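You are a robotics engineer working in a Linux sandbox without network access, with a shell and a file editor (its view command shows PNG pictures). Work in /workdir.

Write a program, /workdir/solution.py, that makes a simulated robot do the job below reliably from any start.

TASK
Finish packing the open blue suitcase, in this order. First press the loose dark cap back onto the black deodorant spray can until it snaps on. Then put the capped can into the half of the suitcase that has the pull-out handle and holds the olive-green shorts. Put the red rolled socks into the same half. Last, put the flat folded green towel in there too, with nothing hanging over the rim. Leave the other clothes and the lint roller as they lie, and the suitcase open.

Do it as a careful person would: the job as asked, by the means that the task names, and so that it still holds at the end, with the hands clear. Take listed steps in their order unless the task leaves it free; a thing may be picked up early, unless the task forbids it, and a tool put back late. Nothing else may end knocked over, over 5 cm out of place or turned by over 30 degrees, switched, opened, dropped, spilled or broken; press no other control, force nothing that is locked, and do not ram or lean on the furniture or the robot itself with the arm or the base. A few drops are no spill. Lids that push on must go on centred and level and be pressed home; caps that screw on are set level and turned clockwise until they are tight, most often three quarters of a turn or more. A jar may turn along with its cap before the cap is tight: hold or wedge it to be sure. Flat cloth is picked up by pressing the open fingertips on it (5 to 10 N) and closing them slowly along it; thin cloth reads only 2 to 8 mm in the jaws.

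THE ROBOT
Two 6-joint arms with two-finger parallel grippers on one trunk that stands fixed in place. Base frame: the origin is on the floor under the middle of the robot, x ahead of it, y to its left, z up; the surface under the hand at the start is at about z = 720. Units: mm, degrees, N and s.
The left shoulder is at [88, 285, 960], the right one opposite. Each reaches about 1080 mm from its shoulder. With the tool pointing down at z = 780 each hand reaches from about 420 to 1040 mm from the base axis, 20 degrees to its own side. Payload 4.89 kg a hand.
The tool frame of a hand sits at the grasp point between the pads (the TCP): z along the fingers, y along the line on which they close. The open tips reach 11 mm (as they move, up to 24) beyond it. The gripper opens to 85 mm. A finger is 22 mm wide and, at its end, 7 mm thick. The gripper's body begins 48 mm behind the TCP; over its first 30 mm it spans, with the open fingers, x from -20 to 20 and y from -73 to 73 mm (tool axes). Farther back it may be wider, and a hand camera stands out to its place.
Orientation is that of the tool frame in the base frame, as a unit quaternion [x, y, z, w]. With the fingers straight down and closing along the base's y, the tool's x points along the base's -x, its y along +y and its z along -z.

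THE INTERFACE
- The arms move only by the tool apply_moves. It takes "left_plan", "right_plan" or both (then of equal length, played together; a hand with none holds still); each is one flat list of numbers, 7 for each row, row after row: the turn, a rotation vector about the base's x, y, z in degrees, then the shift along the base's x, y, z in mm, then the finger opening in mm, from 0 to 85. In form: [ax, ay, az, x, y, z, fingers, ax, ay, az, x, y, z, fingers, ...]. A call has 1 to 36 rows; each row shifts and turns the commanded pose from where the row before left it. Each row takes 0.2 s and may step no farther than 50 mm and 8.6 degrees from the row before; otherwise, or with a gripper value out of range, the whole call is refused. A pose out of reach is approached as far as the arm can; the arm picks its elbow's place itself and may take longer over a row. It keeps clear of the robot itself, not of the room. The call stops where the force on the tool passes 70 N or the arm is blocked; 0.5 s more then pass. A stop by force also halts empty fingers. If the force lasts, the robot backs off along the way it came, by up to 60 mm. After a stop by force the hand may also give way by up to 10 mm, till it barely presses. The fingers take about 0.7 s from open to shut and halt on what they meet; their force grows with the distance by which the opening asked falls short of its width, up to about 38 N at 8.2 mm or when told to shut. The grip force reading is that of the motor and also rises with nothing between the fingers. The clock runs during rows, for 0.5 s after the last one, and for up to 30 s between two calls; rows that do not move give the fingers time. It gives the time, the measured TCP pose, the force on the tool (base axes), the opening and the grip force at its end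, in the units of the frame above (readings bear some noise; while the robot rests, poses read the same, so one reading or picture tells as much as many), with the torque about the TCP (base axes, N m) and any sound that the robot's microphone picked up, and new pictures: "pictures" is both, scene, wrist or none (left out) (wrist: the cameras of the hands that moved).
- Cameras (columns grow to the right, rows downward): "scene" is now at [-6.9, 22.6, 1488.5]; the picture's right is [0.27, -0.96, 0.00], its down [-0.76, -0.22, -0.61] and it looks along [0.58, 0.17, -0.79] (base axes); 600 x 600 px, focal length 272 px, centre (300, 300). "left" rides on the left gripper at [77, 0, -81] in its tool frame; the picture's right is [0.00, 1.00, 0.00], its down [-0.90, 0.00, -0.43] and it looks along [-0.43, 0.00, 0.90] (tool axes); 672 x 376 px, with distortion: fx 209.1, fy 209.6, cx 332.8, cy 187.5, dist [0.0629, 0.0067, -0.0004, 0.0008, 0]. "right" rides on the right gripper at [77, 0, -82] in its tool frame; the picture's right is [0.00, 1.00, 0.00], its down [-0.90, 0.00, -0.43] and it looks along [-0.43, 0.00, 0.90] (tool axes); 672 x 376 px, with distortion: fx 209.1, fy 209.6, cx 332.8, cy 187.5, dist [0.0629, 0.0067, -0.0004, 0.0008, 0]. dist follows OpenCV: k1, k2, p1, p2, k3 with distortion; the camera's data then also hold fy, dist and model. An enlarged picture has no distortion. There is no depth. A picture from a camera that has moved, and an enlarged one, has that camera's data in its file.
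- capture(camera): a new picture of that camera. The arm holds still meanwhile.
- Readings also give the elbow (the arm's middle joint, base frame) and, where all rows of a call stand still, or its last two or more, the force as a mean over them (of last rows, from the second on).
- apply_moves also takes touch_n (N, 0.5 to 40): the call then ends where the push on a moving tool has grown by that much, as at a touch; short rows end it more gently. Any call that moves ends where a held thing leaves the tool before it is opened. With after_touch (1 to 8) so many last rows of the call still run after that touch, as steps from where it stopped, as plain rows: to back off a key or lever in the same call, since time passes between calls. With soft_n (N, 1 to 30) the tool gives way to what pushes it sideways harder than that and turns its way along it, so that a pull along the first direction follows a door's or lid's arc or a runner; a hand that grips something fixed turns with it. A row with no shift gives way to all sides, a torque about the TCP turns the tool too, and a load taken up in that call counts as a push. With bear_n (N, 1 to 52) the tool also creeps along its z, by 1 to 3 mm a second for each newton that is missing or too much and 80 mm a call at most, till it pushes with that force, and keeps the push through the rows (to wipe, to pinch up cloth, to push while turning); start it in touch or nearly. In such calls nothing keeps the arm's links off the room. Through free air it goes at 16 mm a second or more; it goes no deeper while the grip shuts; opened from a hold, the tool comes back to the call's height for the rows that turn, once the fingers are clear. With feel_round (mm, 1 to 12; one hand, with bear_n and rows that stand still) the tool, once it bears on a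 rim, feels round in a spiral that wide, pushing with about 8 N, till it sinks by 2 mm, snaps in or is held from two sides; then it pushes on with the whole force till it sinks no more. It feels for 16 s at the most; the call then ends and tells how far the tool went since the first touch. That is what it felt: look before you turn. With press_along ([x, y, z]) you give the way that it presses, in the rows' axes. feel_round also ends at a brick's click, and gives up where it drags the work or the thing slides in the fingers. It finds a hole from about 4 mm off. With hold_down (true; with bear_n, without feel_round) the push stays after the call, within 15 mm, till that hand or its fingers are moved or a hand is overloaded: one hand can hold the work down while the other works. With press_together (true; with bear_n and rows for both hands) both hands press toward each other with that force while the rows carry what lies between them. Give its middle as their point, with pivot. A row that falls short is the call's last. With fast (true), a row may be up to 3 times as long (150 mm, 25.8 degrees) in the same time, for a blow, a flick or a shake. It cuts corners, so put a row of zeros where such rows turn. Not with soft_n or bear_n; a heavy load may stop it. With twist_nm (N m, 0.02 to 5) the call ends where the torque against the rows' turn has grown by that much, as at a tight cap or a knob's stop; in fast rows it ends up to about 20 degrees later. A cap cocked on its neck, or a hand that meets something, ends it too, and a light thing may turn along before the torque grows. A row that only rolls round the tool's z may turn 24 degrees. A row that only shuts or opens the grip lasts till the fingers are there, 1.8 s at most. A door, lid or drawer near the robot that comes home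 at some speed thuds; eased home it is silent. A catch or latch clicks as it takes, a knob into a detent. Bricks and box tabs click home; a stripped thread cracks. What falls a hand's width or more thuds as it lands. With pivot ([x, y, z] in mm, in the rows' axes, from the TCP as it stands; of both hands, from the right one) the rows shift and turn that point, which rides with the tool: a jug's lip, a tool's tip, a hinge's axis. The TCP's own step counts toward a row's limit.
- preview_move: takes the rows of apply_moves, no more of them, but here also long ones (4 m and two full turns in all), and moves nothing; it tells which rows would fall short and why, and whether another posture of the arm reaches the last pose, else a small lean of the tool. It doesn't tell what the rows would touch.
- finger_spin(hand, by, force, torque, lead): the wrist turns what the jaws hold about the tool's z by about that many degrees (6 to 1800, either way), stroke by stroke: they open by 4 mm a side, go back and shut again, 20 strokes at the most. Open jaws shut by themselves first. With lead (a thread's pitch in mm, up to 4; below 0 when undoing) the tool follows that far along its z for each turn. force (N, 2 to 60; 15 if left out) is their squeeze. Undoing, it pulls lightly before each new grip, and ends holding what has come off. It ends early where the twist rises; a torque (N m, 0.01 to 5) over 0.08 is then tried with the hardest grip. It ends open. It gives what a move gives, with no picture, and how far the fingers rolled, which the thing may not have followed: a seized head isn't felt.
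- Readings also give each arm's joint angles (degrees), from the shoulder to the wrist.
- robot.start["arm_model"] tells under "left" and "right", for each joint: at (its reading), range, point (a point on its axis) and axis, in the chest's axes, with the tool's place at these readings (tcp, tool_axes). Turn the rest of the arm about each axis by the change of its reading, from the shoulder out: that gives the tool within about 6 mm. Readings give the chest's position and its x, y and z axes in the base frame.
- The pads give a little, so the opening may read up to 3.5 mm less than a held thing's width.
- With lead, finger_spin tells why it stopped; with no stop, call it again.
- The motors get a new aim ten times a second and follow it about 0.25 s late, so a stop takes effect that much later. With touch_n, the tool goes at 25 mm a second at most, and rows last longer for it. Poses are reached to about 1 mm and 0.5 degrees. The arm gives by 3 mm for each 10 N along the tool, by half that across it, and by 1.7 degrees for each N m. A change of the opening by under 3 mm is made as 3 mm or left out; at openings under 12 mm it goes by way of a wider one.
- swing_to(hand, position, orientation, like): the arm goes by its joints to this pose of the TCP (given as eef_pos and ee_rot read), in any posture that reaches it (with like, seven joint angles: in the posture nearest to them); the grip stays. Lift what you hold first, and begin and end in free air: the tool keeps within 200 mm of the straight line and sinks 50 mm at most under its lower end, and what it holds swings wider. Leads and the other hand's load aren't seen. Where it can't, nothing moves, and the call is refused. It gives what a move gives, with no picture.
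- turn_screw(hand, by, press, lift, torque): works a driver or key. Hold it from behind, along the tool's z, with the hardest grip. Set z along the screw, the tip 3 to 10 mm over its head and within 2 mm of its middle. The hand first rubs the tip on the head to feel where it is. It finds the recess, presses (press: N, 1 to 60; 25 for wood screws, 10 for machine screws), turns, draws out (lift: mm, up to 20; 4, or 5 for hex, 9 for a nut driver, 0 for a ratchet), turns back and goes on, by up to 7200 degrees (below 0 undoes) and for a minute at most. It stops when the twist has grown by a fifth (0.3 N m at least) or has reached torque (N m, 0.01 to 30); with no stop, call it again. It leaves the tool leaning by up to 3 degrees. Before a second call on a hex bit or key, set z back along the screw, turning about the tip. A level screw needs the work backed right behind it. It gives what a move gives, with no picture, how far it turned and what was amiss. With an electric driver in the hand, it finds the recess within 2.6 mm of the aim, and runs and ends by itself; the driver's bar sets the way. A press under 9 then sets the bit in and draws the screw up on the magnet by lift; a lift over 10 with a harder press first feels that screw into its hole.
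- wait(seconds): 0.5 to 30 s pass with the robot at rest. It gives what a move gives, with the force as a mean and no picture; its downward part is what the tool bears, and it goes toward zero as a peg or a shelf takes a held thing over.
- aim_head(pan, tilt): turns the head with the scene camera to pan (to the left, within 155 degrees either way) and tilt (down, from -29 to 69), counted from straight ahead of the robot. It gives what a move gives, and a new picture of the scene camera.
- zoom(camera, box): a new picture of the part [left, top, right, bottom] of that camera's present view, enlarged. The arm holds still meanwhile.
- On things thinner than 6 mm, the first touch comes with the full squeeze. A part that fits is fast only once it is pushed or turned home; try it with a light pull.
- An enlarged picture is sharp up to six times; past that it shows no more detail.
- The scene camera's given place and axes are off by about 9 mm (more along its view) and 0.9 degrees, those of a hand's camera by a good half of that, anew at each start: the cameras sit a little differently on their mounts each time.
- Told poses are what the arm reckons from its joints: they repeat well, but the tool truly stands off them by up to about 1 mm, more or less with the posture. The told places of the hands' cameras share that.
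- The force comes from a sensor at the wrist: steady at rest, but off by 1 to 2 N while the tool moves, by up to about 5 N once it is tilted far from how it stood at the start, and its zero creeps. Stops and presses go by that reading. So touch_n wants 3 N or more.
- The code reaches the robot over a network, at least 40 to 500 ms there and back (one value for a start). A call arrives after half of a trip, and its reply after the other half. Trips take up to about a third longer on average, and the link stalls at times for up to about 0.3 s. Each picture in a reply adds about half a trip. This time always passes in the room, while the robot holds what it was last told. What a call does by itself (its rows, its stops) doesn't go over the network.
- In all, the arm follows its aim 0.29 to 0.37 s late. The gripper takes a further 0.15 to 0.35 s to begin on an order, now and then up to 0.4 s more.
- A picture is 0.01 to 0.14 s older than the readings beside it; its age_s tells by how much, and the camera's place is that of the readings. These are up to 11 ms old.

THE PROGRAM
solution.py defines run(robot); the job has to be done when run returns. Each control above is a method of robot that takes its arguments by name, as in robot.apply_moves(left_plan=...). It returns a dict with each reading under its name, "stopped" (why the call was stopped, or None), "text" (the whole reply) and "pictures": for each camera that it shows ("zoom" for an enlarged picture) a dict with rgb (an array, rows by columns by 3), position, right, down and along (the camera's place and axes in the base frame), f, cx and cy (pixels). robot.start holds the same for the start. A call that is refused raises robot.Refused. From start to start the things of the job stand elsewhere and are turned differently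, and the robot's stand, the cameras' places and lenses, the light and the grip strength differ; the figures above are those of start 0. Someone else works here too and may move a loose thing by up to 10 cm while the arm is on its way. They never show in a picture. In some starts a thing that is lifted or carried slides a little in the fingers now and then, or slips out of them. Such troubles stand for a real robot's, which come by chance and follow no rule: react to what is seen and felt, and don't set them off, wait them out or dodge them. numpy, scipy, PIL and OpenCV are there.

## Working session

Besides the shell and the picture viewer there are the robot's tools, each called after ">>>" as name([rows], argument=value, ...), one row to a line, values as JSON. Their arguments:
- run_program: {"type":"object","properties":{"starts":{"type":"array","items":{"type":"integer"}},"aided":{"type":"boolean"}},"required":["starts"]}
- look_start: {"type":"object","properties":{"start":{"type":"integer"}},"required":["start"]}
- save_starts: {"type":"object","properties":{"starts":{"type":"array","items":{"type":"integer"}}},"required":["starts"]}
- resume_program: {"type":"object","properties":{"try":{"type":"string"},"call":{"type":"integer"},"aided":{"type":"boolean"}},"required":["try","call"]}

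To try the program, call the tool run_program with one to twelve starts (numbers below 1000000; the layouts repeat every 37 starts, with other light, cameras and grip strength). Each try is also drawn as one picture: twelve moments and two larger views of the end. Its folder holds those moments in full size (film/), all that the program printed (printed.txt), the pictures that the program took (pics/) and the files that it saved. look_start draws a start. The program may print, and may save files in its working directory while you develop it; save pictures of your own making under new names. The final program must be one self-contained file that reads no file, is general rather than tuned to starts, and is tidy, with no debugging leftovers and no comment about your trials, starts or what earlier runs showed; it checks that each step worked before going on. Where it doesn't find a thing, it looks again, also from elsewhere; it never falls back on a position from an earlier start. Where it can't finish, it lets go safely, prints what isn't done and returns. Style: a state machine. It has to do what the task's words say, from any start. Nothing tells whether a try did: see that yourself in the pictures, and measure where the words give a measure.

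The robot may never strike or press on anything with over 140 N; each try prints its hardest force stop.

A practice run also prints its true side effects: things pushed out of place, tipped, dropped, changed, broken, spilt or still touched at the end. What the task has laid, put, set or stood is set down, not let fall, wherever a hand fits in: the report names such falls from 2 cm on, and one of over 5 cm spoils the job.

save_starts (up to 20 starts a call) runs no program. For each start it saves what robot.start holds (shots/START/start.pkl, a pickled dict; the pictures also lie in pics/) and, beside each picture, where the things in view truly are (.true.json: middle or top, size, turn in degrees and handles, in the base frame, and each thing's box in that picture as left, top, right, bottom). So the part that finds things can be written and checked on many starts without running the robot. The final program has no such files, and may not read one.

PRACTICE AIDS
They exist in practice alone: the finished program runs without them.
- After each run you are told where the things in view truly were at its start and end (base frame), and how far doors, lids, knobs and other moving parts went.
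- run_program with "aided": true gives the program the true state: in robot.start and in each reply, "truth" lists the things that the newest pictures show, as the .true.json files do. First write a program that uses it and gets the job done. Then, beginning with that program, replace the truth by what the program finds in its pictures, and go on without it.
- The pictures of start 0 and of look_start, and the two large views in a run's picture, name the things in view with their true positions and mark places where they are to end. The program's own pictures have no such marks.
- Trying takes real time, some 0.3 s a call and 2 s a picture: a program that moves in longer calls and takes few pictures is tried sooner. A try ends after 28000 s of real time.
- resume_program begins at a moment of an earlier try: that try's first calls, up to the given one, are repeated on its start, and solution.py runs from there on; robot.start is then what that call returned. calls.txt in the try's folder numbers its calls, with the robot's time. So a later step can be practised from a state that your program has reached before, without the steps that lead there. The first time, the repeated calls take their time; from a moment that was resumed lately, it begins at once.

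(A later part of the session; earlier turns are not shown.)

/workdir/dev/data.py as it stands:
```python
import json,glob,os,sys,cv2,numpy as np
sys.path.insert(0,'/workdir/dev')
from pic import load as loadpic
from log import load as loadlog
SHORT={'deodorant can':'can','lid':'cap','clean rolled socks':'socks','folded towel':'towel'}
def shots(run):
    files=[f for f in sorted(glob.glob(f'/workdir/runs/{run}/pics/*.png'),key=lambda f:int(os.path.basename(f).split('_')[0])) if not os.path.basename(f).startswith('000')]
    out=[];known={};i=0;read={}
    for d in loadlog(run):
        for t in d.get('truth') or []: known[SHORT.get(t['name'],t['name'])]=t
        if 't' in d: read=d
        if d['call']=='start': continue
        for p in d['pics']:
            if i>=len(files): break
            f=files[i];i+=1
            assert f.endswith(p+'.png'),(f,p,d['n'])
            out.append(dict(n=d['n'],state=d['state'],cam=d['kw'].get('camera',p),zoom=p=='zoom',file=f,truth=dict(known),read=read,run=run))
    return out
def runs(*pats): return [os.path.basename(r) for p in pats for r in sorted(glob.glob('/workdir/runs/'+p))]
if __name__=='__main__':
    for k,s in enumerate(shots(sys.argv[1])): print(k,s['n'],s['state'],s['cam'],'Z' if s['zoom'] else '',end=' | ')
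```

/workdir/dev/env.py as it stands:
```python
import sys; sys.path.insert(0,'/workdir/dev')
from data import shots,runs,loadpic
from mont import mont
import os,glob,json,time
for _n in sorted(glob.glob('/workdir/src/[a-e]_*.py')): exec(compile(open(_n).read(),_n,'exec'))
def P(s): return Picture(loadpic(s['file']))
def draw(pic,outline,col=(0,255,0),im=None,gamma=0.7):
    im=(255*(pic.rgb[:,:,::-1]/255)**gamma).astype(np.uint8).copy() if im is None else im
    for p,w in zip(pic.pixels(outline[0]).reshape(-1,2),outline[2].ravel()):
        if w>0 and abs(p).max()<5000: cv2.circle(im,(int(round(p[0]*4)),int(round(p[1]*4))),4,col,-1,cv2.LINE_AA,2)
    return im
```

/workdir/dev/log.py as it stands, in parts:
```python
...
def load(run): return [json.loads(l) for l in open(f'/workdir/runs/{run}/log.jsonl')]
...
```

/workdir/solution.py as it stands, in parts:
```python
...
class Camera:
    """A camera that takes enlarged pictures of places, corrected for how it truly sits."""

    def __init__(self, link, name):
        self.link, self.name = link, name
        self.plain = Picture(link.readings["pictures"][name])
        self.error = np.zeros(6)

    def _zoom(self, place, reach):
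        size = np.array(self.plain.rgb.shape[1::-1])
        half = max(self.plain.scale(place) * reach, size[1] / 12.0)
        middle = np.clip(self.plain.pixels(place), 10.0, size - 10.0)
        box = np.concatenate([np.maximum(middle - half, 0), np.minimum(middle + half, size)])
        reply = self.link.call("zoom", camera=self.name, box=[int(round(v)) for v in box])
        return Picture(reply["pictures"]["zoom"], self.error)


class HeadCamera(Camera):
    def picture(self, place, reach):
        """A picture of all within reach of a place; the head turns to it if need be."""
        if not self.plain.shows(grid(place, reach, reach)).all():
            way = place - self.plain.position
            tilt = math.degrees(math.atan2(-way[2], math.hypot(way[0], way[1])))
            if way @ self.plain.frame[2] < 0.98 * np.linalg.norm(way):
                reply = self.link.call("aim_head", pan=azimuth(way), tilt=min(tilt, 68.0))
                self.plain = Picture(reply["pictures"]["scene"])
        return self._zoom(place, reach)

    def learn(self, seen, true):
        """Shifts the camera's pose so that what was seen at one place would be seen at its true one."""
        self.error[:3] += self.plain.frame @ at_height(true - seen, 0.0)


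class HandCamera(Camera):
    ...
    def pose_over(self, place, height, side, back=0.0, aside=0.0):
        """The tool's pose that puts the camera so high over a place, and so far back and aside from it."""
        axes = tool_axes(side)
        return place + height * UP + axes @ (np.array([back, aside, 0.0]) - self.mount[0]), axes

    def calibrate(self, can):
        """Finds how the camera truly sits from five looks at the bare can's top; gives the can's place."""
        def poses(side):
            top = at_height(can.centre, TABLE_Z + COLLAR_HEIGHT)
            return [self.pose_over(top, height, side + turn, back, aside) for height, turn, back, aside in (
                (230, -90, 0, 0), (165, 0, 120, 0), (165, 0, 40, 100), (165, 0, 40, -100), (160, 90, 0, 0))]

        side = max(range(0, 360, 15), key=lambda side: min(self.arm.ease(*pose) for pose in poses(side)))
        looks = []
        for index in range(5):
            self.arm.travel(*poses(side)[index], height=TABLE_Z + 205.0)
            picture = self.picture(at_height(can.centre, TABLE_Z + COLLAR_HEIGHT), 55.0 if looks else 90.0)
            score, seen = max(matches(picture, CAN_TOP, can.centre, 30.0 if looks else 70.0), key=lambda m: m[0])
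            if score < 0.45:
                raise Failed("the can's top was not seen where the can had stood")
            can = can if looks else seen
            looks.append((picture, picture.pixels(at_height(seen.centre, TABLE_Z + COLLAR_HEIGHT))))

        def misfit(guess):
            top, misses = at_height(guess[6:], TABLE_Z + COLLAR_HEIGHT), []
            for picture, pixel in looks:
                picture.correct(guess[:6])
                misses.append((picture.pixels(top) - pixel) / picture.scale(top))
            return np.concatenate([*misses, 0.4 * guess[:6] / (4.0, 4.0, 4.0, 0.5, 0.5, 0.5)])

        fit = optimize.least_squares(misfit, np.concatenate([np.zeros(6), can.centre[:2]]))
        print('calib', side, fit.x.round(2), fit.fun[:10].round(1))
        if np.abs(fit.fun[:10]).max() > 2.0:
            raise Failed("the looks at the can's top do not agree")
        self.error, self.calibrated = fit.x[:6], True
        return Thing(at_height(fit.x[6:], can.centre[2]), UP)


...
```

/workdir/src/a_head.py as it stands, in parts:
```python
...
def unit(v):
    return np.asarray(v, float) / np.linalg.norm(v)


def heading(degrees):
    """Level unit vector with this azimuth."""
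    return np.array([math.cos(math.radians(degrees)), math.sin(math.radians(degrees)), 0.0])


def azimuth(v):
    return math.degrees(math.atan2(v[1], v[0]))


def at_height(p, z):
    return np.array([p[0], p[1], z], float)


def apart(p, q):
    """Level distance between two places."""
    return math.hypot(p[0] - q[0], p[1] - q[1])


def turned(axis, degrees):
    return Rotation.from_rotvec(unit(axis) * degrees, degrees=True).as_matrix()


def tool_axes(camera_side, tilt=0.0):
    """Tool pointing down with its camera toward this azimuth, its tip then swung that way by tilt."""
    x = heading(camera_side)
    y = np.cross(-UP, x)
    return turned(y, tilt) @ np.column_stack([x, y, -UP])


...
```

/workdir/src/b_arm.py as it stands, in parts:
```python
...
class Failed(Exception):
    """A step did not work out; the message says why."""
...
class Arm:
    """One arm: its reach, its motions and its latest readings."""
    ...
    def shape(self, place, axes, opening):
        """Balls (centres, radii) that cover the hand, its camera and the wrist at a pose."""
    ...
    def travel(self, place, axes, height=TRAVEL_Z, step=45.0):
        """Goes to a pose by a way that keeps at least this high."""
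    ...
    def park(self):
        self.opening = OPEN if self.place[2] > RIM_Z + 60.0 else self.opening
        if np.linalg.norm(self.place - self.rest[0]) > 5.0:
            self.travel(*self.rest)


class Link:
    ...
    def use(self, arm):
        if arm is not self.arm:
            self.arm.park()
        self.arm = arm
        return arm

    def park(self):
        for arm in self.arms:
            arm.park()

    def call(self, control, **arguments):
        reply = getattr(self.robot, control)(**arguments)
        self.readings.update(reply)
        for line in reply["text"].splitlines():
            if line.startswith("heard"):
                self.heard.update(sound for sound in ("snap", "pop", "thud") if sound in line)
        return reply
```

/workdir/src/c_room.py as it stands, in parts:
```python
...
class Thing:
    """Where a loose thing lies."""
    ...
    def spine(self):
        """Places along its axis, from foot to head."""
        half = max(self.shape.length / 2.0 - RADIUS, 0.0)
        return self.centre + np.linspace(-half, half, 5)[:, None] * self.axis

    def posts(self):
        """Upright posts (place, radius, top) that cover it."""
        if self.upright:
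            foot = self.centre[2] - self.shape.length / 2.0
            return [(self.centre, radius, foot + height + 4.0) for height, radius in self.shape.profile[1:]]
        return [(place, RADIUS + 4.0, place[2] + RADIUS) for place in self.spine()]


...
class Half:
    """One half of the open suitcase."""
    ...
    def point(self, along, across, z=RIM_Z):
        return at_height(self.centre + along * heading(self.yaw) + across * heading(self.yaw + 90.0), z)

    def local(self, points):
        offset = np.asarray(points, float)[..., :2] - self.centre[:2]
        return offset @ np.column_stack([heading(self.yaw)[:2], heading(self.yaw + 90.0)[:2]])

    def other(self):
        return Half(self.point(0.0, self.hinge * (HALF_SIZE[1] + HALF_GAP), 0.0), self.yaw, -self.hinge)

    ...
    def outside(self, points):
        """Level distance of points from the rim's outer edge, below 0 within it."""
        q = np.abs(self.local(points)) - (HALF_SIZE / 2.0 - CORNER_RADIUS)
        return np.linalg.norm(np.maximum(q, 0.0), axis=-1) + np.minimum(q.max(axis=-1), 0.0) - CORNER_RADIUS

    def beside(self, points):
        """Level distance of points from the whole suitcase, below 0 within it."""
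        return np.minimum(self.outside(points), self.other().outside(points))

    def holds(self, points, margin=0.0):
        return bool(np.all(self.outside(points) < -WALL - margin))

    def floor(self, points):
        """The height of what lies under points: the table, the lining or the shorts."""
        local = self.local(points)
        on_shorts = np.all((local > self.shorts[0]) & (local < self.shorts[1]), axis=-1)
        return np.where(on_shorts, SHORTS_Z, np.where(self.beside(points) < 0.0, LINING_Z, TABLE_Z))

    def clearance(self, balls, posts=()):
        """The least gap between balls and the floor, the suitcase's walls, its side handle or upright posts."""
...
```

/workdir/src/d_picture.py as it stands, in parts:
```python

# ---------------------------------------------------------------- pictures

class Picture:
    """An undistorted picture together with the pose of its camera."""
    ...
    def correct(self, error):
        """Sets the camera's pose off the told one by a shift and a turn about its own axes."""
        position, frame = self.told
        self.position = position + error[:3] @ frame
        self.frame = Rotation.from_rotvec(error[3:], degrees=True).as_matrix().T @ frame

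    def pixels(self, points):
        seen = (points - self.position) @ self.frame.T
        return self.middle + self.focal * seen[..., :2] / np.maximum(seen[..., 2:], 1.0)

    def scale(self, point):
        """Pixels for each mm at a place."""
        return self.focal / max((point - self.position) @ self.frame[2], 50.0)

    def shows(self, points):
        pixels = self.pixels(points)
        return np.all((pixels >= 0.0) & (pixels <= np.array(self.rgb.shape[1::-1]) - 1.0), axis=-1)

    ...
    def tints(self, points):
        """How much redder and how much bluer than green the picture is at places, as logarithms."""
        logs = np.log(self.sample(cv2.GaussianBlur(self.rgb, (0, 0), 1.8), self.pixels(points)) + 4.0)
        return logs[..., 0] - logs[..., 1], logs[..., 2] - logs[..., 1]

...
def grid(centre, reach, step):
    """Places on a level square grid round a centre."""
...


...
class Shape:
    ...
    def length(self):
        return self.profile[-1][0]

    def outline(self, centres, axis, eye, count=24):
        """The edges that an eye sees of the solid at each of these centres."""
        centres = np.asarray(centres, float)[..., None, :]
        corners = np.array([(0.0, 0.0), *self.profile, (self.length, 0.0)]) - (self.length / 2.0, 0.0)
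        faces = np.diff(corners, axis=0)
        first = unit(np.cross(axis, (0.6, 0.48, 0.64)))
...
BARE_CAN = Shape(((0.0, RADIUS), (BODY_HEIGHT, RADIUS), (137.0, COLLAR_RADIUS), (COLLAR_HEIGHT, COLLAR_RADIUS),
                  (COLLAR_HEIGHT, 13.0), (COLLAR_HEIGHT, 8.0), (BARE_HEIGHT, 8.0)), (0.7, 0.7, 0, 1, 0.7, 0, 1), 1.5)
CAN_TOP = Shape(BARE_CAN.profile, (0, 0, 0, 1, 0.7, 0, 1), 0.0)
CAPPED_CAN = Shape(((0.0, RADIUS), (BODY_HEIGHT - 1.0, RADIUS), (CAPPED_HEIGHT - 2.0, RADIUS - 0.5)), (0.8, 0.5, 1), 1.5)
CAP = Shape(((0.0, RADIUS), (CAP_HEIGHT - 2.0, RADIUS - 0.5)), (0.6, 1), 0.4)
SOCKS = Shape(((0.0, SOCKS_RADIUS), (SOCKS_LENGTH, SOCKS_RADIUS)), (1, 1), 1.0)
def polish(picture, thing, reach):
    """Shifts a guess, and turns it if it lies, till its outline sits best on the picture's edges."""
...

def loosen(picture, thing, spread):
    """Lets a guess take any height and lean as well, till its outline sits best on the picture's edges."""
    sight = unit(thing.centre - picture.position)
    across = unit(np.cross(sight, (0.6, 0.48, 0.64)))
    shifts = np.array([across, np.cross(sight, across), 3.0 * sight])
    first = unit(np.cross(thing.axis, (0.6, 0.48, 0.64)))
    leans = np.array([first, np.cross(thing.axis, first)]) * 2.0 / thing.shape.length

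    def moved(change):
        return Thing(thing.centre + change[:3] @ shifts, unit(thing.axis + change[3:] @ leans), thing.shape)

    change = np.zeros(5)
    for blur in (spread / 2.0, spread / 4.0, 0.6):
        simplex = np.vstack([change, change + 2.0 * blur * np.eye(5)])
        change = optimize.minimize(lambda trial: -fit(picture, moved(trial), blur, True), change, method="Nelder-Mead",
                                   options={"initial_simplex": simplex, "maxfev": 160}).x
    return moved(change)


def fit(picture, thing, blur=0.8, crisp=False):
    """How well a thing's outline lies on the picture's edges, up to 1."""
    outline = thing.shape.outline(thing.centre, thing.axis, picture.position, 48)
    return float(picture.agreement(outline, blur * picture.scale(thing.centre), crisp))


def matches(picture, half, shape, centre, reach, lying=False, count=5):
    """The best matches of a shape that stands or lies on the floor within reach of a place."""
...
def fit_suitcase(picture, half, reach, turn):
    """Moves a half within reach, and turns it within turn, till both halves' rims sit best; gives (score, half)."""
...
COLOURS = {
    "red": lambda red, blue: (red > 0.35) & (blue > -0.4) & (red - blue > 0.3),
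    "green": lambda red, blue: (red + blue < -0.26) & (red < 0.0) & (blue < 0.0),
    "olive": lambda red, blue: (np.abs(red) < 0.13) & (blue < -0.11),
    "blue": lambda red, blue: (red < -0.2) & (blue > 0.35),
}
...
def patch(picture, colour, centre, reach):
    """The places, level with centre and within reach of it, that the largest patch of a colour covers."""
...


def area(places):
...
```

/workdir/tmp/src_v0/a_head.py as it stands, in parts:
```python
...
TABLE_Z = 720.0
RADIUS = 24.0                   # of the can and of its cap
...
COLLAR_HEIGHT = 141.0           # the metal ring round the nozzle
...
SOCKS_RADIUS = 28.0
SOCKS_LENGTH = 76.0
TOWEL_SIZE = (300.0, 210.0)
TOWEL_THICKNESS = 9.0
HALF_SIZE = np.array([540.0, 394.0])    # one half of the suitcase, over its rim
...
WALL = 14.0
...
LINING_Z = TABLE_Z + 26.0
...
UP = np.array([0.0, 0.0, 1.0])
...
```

View /workdir/tmp/m.png

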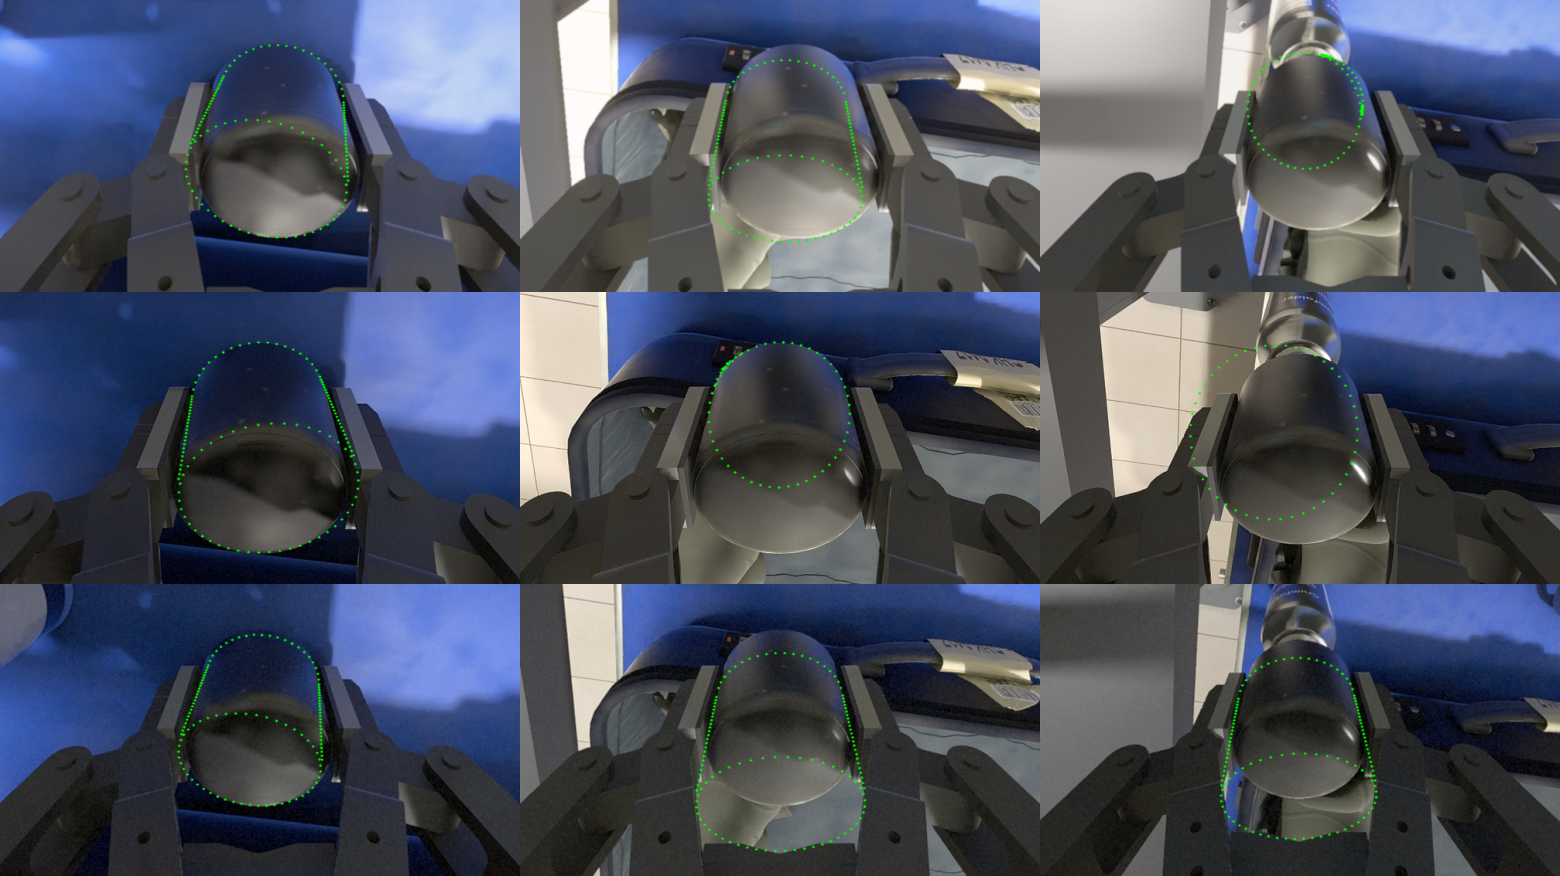

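```bash
cd /workdir; python3 - <<'E'
s=open('/workdir/src/d_picture.py').read()
a=s.index('def loosen('); b=s.index('def fit(picture')
open('/workdir/tmp/loosen.py','w').write(s[a:b])
open('/workdir/src/d_picture.py','w').write(s[:a]+s[b:])
E
cat > src/e_eyes.py <<'E'


# ---------------------------------------------------------------- the cameras

class Camera:
    """A camera that takes enlarged pictures of places, corrected for how it truly sits."""

    def __init__(self, link, name):
        self.link, self.name = link, name
        self.plain = Picture(link.readings["pictures"][name])
        self.error = np.zeros(6)

    def _zoom(self, place, reach):
        size = np.array(self.plain.rgb.shape[1::-1])
        half = max(self.plain.scale(place) * reach, size[1] / 12.0)
        middle = np.clip(self.plain.pixels(place), 10.0, size - 10.0)
        box = np.concatenate([np.maximum(middle - half, 0), np.minimum(middle + half, size)])
        reply = self.link.call("zoom", camera=self.name, box=[int(round(v)) for v in box])
        return Picture(reply["pictures"]["zoom"], self.error)


class HeadCamera(Camera):
    def picture(self, place, reach):
        """A picture of all within reach of a place; the head turns to it if need be."""
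        way = place - self.plain.position
        if not self.plain.shows(grid(place, reach, reach)).all() and unit(way) @ self.plain.frame[2] < 0.97:
            tilt = math.degrees(math.atan2(-way[2], math.hypot(way[0], way[1])))
            self.plain = Picture(self.link.call("aim_head", pan=azimuth(way), tilt=min(tilt, 68.0))["pictures"]["scene"])
        return self._zoom(place, reach)

    def learn(self, seen, true):
        """Shifts the camera's pose so that what was seen at one place would be seen at its true one."""
        self.error[:3] += self.plain.frame @ at_height(true - seen, 0.0)


class HandCamera(Camera):
    def __init__(self, link, arm):
        super().__init__(link, arm.name)
        self.arm = arm
        self.mount = (self.plain.position - arm.place) @ arm.axes, self.plain.frame @ arm.axes

    def picture(self, place, reach):
        self.plain.position = self.arm.place + self.arm.axes @ self.mount[0]
        self.plain.frame = self.mount[1] @ self.arm.axes.T
        return self._zoom(place, reach)

    def pose_over(self, place, height, side, back=0.0, aside=0.0):
        """The tool's pose that puts the camera so high over a place, and so far back and aside from it."""
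        axes = tool_axes(side)
        return place + height * UP + axes @ (np.array([back, aside, 0.0]) - self.mount[0]), axes

    def calibrate(self, half, can):
        """Finds how the camera truly sits from five looks at the bare can's top; gives the can's place."""
        def poses(side):
            top = at_height(can, TABLE_Z + COLLAR_HEIGHT)
            return [self.pose_over(top, height, side + turn, back, aside) for height, turn, back, aside in (
                (230, -90, 0, 0), (165, 0, 120, 0), (165, 0, 40, 100), (165, 0, 40, -100), (160, 90, 0, 0))]

        side = max(range(0, 360, 15), key=lambda side: min(self.link.use(self.arm).ease(*pose) for pose in poses(side)))
        looks = []
        for index in range(5):
            self.arm.travel(*poses(side)[index], height=TABLE_Z + 205.0)
            picture = self.picture(at_height(can, TABLE_Z + COLLAR_HEIGHT), 55.0 if looks else 90.0)
            seen = best(picture, matches(picture, half, CAN_TOP, can, 30.0 if looks else 70.0), 0.45)
            if not seen:
                raise Failed("the can's top was not seen where the can had stood")
            can = can if looks else seen.centre
            looks.append((picture, picture.pixels(at_height(seen.centre, TABLE_Z + COLLAR_HEIGHT))))

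        def misfit(guess):
            top, misses = at_height(guess[6:], TABLE_Z + COLLAR_HEIGHT), []
            for picture, pixel in looks:
                picture.correct(guess[:6])
                misses.append((picture.pixels(top) - pixel) / picture.scale(top))
            return np.concatenate([*misses, 0.4 * guess[:6] / (4.0, 4.0, 6.0, 0.5, 0.5, 0.5)])

        solution = optimize.least_squares(misfit, np.concatenate([np.zeros(6), can[:2]]))
        if np.abs(solution.fun[:10]).max() > 2.0:
            raise Failed("the looks at the can's top do not agree")
        self.error = solution.x[:6]
        return at_height(solution.x[6:], can[2])


def best(picture, things, least):
    """The thing whose outline fits best, if it fits at least so well."""
    score, thing = max(((fit(picture, thing), thing) for thing in things), key=lambda pair: pair[0], default=(0.0, None))
    return thing if score >= least else None


class Eyes:
    """Finds the suitcase and the loose things, and remembers where they were last seen."""

    TABLE_VIEWS = [np.array([520.0, y, TABLE_Z + 50.0]) for y in (50.0, 550.0, -450.0)]
    SWEEP = [np.array([x, y, TABLE_Z + 30.0]) for x in (330.0, 590.0, 850.0) for y in np.arange(-680.0, 800.0, 240.0)]

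    def __init__(self, link):
        self.link = link
        self.head = HeadCamera(link, "scene")
        self.hands = {arm: HandCamera(link, arm) for arm in link.arms}
        self.half = None
        self.seen = {}

    # What one picture shows.

    def _can(self, picture, place, reach):
        for lying in (False, True):
            found = [thing for shape in (BARE_CAN, CAPPED_CAN)
                     for thing in matches(picture, self.half, shape, place, reach, lying)]
            can = best(picture, found, 0.5)
            if can:
                return can
        return None

    def _cap(self, picture, place, reach):
        def on_can(cap):
            sight = cap.centre + np.linspace(0.0, 0.6, 40)[:, None, None] * (picture.position - cap.centre)
            return np.linalg.norm(sight - self.seen["can"].spine(), axis=-1).min() < RADIUS + 12.0

        for lying in (False, True):
            found = matches(picture, self.half, CAP, place, reach, lying, count=8)
            cap = best(picture, [thing for thing in found if not on_can(thing)], 0.5)
            if cap:
                return cap
        return None

    def _socks(self, picture, place, reach):
        places = patch(picture, "red", at_height(place, self.half.floor(place) + SOCKS_RADIUS), reach + 50.0)
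        if not 0.3 < area(places) / (2.0 * SOCKS_RADIUS * SOCKS_LENGTH) < 2.0:
            return None
        long_way = np.linalg.eigh(np.cov(places[:, :2].T))[1][:, 1]
        return Thing(places.mean(axis=0), heading(azimuth(long_way)), SOCKS)

    def _towel(self, picture, place, reach):
        places = patch(picture, "green", at_height(place, TABLE_Z + TOWEL_THICKNESS), reach + 200.0)
        if area(places) < 0.15 * np.prod(TOWEL_SIZE):
            return None
        centre, size, angle = cv2.minAreaRect(places[:, :2].astype(np.float32))
        return Thing(at_height(centre, places[0, 2]), heading(angle + 90.0 * (size[1] > size[0])), places)

    def spot(self, name, camera, place, reach):
        """Takes a picture and gives the thing that it shows within reach of a place, or None."""
        picture = camera.picture(place, reach + {"towel": 150.0, "can": 50.0}.get(name, 25.0))
        return getattr(self, f"_{name}")(picture, place, reach)

    # Looking round.

    def over(self, place, height=330.0, sides=range(0, 360, 15), back=30.0):
        """Brings a hand's camera over a place, the left one where it reaches; gives that camera."""
        options = []
        for arm, camera in self.hands.items():
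            for side in sides:
                for extra in (0.0, 120.0, 260.0):
                    pose = camera.pose_over(at_height(place, TABLE_Z), height, side, back + extra)
                    turn = abs(arm.roll(*pose) - arm.roll(arm.place, arm.axes))
                    merit = 5.0 * min(arm.ease(*pose), 15.0) + 40.0 * arm.side - 0.4 * extra - 0.05 * turn
                    options.append((merit, camera, pose))
        _, camera, pose = max(options, key=lambda option: option[0])
        self.link.use(camera.arm).travel(*pose)
        return camera

    def _looks(self, name):
        """Cameras, places and reaches to try in turn for a thing, nearest to where it was last seen first."""
        last = self.seen.get(name) or (self.seen["can"] if name == "cap" else None)
        near = last.centre if last else self.half.point(0.0, -self.half.hinge * 300.0)
        if last:
            yield self.over(near, 430.0 if name == "towel" else 330.0), near, 140.0
        for place in sorted(self.TABLE_VIEWS, key=lambda place: apart(place, near)):
            self.link.park()
            yield self.head, place, 380.0
        for place in sorted(self.SWEEP, key=lambda place: apart(place, near)):
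            yield self.over(place, 370.0, back=90.0), place, 180.0

    def find(self, name):
        """Searches for a thing till a hand's camera has seen it from straight above."""
        for camera, place, reach in self._looks(name):
            thing = self.spot(name, camera, place, reach)
            for _ in range(3):
                if thing is None:
                    break
                if camera is not self.head and apart(thing.centre, place) < 35.0:
                    self.seen[name] = thing
                    return thing
                place = thing.centre
                camera = self.over(place, 430.0 if name == "towel" else 330.0)
                thing = self.spot(name, camera, place, 70.0)
        raise Failed(f"the {name} was not found")

    def check(self, name, reach=60.0):
        """Looks at a thing again from where the working hand is; gives how far it is from where it was seen."""
        old, camera = self.seen[name], self.hands[self.link.arm]
        if name in ("can", "cap"):
            picture = camera.picture(old.centre, reach + 0.3 * old.shape.length)
            found = matches(picture, self.half, old.shape, old.centre, reach) if old.upright else [polish(picture, old, 9.0)]
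            new = best(picture, found, 0.35)
        else:
            new = self.spot(name, camera, old.centre, reach)
        if new is None:
            raise Failed(f"the {name} is no longer where it was seen")
        self.seen[name] = new
        return apart(old.centre, new.centre)

    def find_suitcase(self):
        """Finds the half that holds the shorts, roughly, with the head's camera."""
        self.link.park()
        for place in self.TABLE_VIEWS:
            picture = self.head.picture(place, 600.0)
            for turn in (12.0, 90.0):
                score, half = fit_suitcase(picture, Half(at_height(place, 0.0), 0.0), 360.0, turn)
                shorts, half = max(((area(self._shorts(picture, part)), part) for part in (half, half.other())),
                                   key=lambda pair: pair[0])
                if score > 0.4 and shorts > 8000.0:
                    self.half = half
                    return
        raise Failed("the suitcase with the shorts was not found")

    @staticmethod
    def _shorts(picture, half):
        places = patch(picture, "olive", half.point(0.0, 0.0, SHORTS_Z), HALF_SIZE[1] / 2.0 + 50.0)
        return places[half.outside(places) < -WALL]

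    def overview(self):
        """Looks into the half from above and measures its rim anew; gives the picture."""
        half, free = self.half, -self.half.hinge
        camera = self.over(half.point(0.0, 0.0), 480.0, [half.yaw + 90.0 * free], 150.0)
        picture = camera.picture(half.point(0.0, 20.0 * free), 420.0)
        score, half = fit_suitcase(picture, half, 40.0, 3.0)
        if score < 0.35:
            raise Failed("the suitcase's rim was not seen where it had been")
        self.half = half
        return picture

    def survey(self):
        """Finds the suitcase and the can, and learns how the cameras sit."""
        self.find_suitcase()
        rough = self.half
        can = self.find("can")
        if can.upright and can.shape is BARE_CAN:
            can.centre = self.hands[self.link.arm].calibrate(self.half, can.centre)
        shorts = self._shorts(self.overview(), self.half)
        if not len(shorts):
            raise Failed("the shorts were not seen in the suitcase")
        self.half.shorts = tuple(np.percentile(self.half.local(shorts), (2.0, 98.0), axis=0))
        self.head.learn(rough.centre, self.half.centre)

    def free_places(self, near):
        """Places on the bare table with room round them, the nearest first."""
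        self.link.park()
        places = grid(at_height(self.TABLE_VIEWS[0] + (50.0, 200.0, 0.0), TABLE_Z), 400.0, 4.0)
        picture = self.head.picture(places.mean(axis=(0, 1)), 450.0)
        bare = ndimage.binary_closing(COLOURS["blue"](*picture.tints(places)), iterations=3)
        room = 4.0 * ndimage.distance_transform_edt(bare & (self.half.beside(places) > 10.0))
        return sorted(places[::8, ::8][room[::8, ::8] > 48.0], key=lambda place: apart(place, near))
E
cat > src/f_plan.py <<'E'


# ---------------------------------------------------------------- planning a grasp

@dataclass(frozen=True)
class Grip:
    """How the fingers hold a round thing."""
    opening: float              # before and after
    slant: float = 0.0          # the tool's tilt when the thing stands upright
    rise: float = 0.0           # of the TCP along the thing's axis, from its middle
    short: float = 0.0          # how far the TCP stays short of that axis

    def poses(self, thing):
        """The tool's poses that hold a thing so, each with its roll round the thing's axis."""
        if abs(thing.axis[2]) > 0.9:
            options = [(side, 0.0) for side in range(0, 360, 10 if self.slant else 5)]
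        else:
            options = [(azimuth(thing.axis) + flip, roll) for flip in (0.0, 180.0) for roll in (0, 15, -15, 30, -30)]
        for side, roll in options:
            lean = math.degrees(math.atan2(thing.axis @ heading(side), thing.axis[2]))
            tilt = (self.slant - lean + 180.0) % 360.0 - 180.0
            if abs(tilt) <= 70.0:
                axes = turned(thing.axis, roll) @ tool_axes(side, tilt)
                yield thing.centre + self.rise * thing.axis - self.short * axes[:, 2], axes, roll


@dataclass
class Move:
    """A plan to take a thing from where it is to a goal."""
    arm: Arm
    grip: Grip
    grasp: tuple                # the tool's poses
    release: tuple
    goal: Thing
    margin: float               # the least room that the hand has, in mm


def approach(place, axes, distance=60.0):
    """The place from which the hand closes in on a pose."""
    return place - distance * axes[:, 2] + 0.6 * distance * UP


class Planner:
    """Chooses the arm, the grip and the poses that leave the hand most room."""

    AMPLE = 15.0

    def __init__(self, arms, half, posts):
        self.arms, self.half, self.posts = arms, half, posts

    def pose(self, arm, grip, thing):
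        """The best pose for a grip on a thing, as (merit, margin, pose)."""
        options = [(-1e3, -1e3, None)]
        for place, axes, roll in grip.poses(thing):
            above = at_height(approach(place, axes), max(TRAVEL_Z, place[2] + 60.0))
            ease = min(arm.ease(place, axes), arm.ease(above, axes))
            if ease > 0.0:
                margin = self.half.clearance(arm.shape(place, axes, grip.opening), self.posts)
                merit = min(margin, ease / 2.0, self.AMPLE) + 0.002 * min(margin, ease / 2.0) - 0.1 * abs(roll)
                options.append((merit, margin, (place, axes)))
        return max(options, key=lambda option: option[0])

    def move(self, thing, grips, goals):
        """The best way to take a thing to one of the goals; earlier grips and goals, and the left arm, are preferred."""
        top, chosen = -100.0, None
        for arm in self.arms:
            for rank, grip in enumerate(grips):
                cost = 0.5 * rank + 5.0 * (1.0 - arm.side)
                merit, margin, grasp = self.pose(arm, grip, thing)
                for goal in goals:
                    detour = 0.02 * apart(goal.centre, goals[0].centre)
                    if min(merit, self.AMPLE - detour) - cost <= top:
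                        break
                    goal_merit, goal_margin, release = self.pose(arm, grip, goal)
                    if min(merit, goal_merit - detour) - cost > top:
                        top = min(merit, goal_merit - detour) - cost
                        chosen = Move(arm, grip, grasp, release, goal, min(margin, goal_margin))
        if chosen is None:
            raise Failed("no hand can reach it")
        return chosen

    def beds(self, shape, along, across):
        """Free places for a thing to lie across the half, the nearest to the wished one first."""
        half, beds = self.half, []
        for place in grid(half.point(along, across, LINING_Z + shape.profile[0][1]), 300.0, 20.0).reshape(-1, 3):
            bed = Thing(place, heading(half.yaw + 90.0), shape)
            balls = bed.spine(), np.full(5, RADIUS)
            if half.holds(balls[0], RADIUS + 20.0) and half.clearance((balls[0] + 30.0 * UP, balls[1] + 12.0), self.posts) > 5.0:
                beds.append(bed)
        beds.sort(key=lambda bed: apart(bed.centre, half.point(along, across)))
        return [replace(bed, axis=way * bed.axis) for bed in beds[:60] for way in (1.0, -1.0)]
E
sed -i 's/_roll(/roll(/g' src/b_arm.py; sed -i 's/\[a-e\]_/[a-f]_/' dev/env.py
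cat > tmp/t14.py <<'E'
exec(open('/workdir/dev/env.py').read())
class L: pass
arms=Arm(L(),'left'),Arm(L(),'right')
def d(p): 
    return f"{p[0].round()} side {azimuth(np.cross(p[1][:,1],-UP)):.0f} tilt {math.degrees(math.acos(min(1,-p[1][2,2]))):.0f}"
for k in (0,1,2,3,6,12,13,28,36):
    T={t['name']:t for t in json.load(open(f'/workdir/shots/{k}/pics/000_scene.true.json'))['things']}; c=np.array(T['suitcase']['centre'])
    half=Half(at_height(c+[1.5,-11.5,0],0),0.,-1,(np.array([-255,-86.]),np.array([-100,170.])))
    can=Thing(np.array(T['deodorant can']['centre']),UP,BARE_CAN); cap=Thing(at_height(c+[-161,244,0],741.5),UP,CAP)
    t=time.time(); m=Planner(arms,half,can.posts()).move(cap,[Grip(62,0,8.5)],[cap]); print(k,c[:2],'cap',m.arm.name,round(m.margin,1),d(m.grasp),round(time.time()-t,1))
    can=Thing(at_height(can.centre,803.5),UP,CAPPED_CAN); t=time.time()
    p=Planner(arms,half,[]); m=p.move(can,[Grip(85,65),Grip(85,55)],p.beds(CAPPED_CAN,180,-10)); print('   can',m.arm.name,round(m.margin,1),d(m.grasp),'->',half.local(m.goal.centre).round(),d(m.release),round(time.time()-t,1))
    socks=Thing(at_height(c+[189,254,0],748),heading(105),SOCKS); t=time.time()
    p=Planner(arms,half,m.goal.posts()); m=p.move(socks,[Grip(80,90),Grip(80,75),Grip(80,105)],p.beds(SOCKS,185,125)); print('   socks',m.arm.name,round(m.margin,1),d(m.grasp),'->',half.local(m.goal.centre).round(),d(m.release),round(time.time()-t,1))
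E
python3 tmp/t14.py
```

```text
0 [ 511. -134.] cap left 18.7 [350. 110. 750.] side 110 tilt 0 0.1
   can left 19.0 [242. 136. 804.] side -140 tilt 65 -> [160. -10.] [ 672. -156.  770.] side 90 tilt 25 0.1
   socks left 18.9 [700. 120. 748.] side 105 tilt 15 -> [125. 125.] [638. -20. 774.] side -90 tilt 15 0.1
1 [ 561. -184.] cap left 7.4 [400.  60. 750.] side 115 tilt 0 0.1
   can left 19.0 [332.  85. 804.] side -140 tilt 65 -> [160. -10.] [ 722. -206.  770.] side 90 tilt 25 0.1
   socks left 18.9 [750.  70. 748.] side 105 tilt 15 -> [125. 125.] [688. -70. 774.] side -90 tilt 15 0.1
2 [ 611. -184.] cap left 18.7 [450.  60. 750.] side 110 tilt 0 0.1
   can left 19.0 [329.  92. 804.] side -150 tilt 65 -> [160.  10.] [ 772. -186.  770.] side 90 tilt 25 0.1
   socks left 18.9 [800.  70. 748.] side 105 tilt 15 -> [ 65. 125.] [678. -70. 774.] side -90 tilt 15 0.1
3 [ 561. -184.] cap left 18.7 [400.  60. 750.] side 110 tilt 0 0.1
   can left 19.0 [296.  78. 804.] side -140 tilt 65 -> [160. -10.] [ 722. -206.  770.] side 90 tilt 25 0.1
   socks left 18.9 [750.  70. 748.] side 105 tilt 15 -> [125. 125.] [688. -70. 774.] side -90 tilt 15 0.1
6 [612. -84.] cap left 18.7 [451. 160. 750.] side 110 tilt 0 0.1
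   can left 19.0 [343. 183. 804.] side -130 tilt 65 -> [160. -10.] [ 774. -106.  770.] side 90 tilt 25 0.1
   socks left 18.9 [801. 170. 748.] side 105 tilt 15 -> [125. 125.] [738.  30. 774.] side -90 tilt 15 0.1
12 [ 511. -134.] cap left 6.5 [350. 110. 750.] side 125 tilt 0 0.1
   can left 19.0 [281. 124. 804.] side -120 tilt 65 -> [160. -10.] [ 672. -156.  770.] side 90 tilt 25 0.1
   socks left 18.9 [700. 120. 748.] side 105 tilt 15 -> [125. 125.] [638. -20. 774.] side -90 tilt 15 0.1
13 [ 511. -134.] cap left 18.7 [350. 110. 750.] side 110 tilt 0 0.1
   can left 19.0 [229. 136. 804.] side -140 tilt 65 -> [160. -10.] [ 672. -156.  770.] side 90 tilt 25 0.1
   socks left 18.9 [700. 120. 748.] side 105 tilt 15 -> [125. 125.] [638. -20. 774.] side -90 tilt 15 0.1
28 [ 511. -134.] cap left 7.2 [350. 110. 750.] side 110 tilt 0 0.1
   can left 19.0 [283. 140. 804.] side -130 tilt 65 -> [160. -10.] [ 672. -156.  770.] side 90 tilt 25 0.1
   socks left 18.9 [700. 120. 748.] side 105 tilt 15 -> [125. 125.] [638. -20. 774.] side -90 tilt 15 0.1
36 [ 511. -134.] cap left 18.7 [350. 110. 750.] side 110 tilt 0 0.1
   can left 19.0 [244. 122. 804.] side -120 tilt 65 -> [160. -10.] [ 672. -156.  770.] side 90 tilt 25 0.1
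   socks left 18.9 [700. 120. 748.] side 105 tilt 15 -> [125. 125.] [638. -20. 774.] side -90 tilt 15 0.1
```

```bash
cd /workdir; python3 - <<'E'
s=open('src/d_picture.py').read()
s=s.replace('''        return self.profile[-1][0]

''','''        return self.profile[-1][0]

    @property
    def radius(self):
        return self.profile[0][1]

''')
open('src/d_picture.py','w').write(s)
s=open('src/c_room.py').read()
s=s.replace("max(self.shape.length / 2.0 - RADIUS, 0.0)","max(self.shape.length / 2.0 - self.shape.radius, 0.0)")
s=s.replace("[(place, RADIUS + 4.0, place[2] + RADIUS) for place","[(place, self.shape.radius + 3.0, place[2] + self.shape.radius) for place")
open('src/c_room.py','w').write(s)
s=open('src/f_plan.py').read()
a=s.index("        half, beds = self.half, []"); b=s.index("        beds.sort(")
s=s[:a]+'''        half, beds = self.half, []
        for place in grid(half.point(along, across, LINING_Z + shape.radius), 300.0, 15.0).reshape(-1, 3):
            bed = Thing(place, heading(half.yaw + 90.0), shape)
            balls = bed.spine() + 15.0 * UP, np.full(5, shape.radius)
            if half.holds(balls[0], shape.radius + 15.0) and half.clearance(balls, self.posts) > 3.0:
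                beds.append(bed)
'''+s[b:]
s=s.replace("AMPLE = 15.0","AMPLE = 10.0").replace("beds[:60]","beds[:90]").replace("detour = 0.02 *","detour = 0.04 *")
open('src/f_plan.py','w').write(s)
E
sed -i 's/185,125/180,125/; s/CAPPED_CAN,180,-10/CAPPED_CAN,175,-15/' tmp/t14.py; python3 tmp/t14.py | grep -v cap
```

```text
   can left 14.1 [242. 136. 804.] side -140 tilt 65 -> [175. -15.] [ 688. -160.  770.] side 90 tilt 25 0.1
   socks left 11.0 [700. 120. 748.] side 105 tilt 0 -> [180. 125.] [692. -20. 774.] side -90 tilt 0 0.1
   can left 14.1 [332.  85. 804.] side -140 tilt 65 -> [175. -15.] [ 738. -210.  770.] side 90 tilt 25 0.1
   socks left 11.0 [750.  70. 748.] side 105 tilt 0 -> [180. 125.] [742. -70. 774.] side -90 tilt 0 0.1
   can left 14.1 [329.  92. 804.] side -140 tilt 55 -> [175. -15.] [ 788. -210.  770.] side 90 tilt 35 0.1
   socks left 12.3 [800.  70. 748.] side 105 tilt 0 -> [165. 125.] [778. -70. 774.] side -90 tilt 0 0.1
   can left 14.1 [296.  78. 804.] side -140 tilt 65 -> [175. -15.] [ 738. -210.  770.] side 90 tilt 25 0.1
   socks left 11.0 [750.  70. 748.] side 105 tilt 0 -> [180. 125.] [742. -70. 774.] side -90 tilt 0 0.1
   can left 14.1 [343. 183. 804.] side -130 tilt 65 -> [175. -15.] [ 788. -110.  770.] side 90 tilt 25 0.1
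   socks left 11.0 [801. 170. 748.] side 105 tilt 0 -> [180. 125.] [794.  30. 774.] side -90 tilt 0 0.1
   can left 14.1 [281. 124. 804.] side -120 tilt 65 -> [175. -15.] [ 688. -160.  770.] side 90 tilt 25 0.1
   socks left 11.0 [700. 120. 748.] side 105 tilt 0 -> [180. 125.] [692. -20. 774.] side -90 tilt 0 0.1
   can left 14.1 [229. 136. 804.] side -140 tilt 65 -> [175. -15.] [ 688. -160.  770.] side 90 tilt 25 0.1
   socks left 11.0 [700. 120. 748.] side 105 tilt 0 -> [180. 125.] [692. -20. 774.] side -90 tilt 0 0.1
   can left 14.1 [283. 140. 804.] side -130 tilt 65 -> [175. -15.] [ 688. -160.  770.] side 90 tilt 25 0.1
   socks left 11.0 [700. 120. 748.] side 105 tilt 0 -> [180. 125.] [692. -20. 774.] side -90 tilt 0 0.1
   can left 14.1 [244. 122. 804.] side -120 tilt 65 -> [175. -15.] [ 688. -160.  770.] side 90 tilt 25 0.1
   socks left 11.0 [700. 120. 748.] side 105 tilt 0 -> [180. 125.] [692. -20. 774.] side -90 tilt 0 0.1
```

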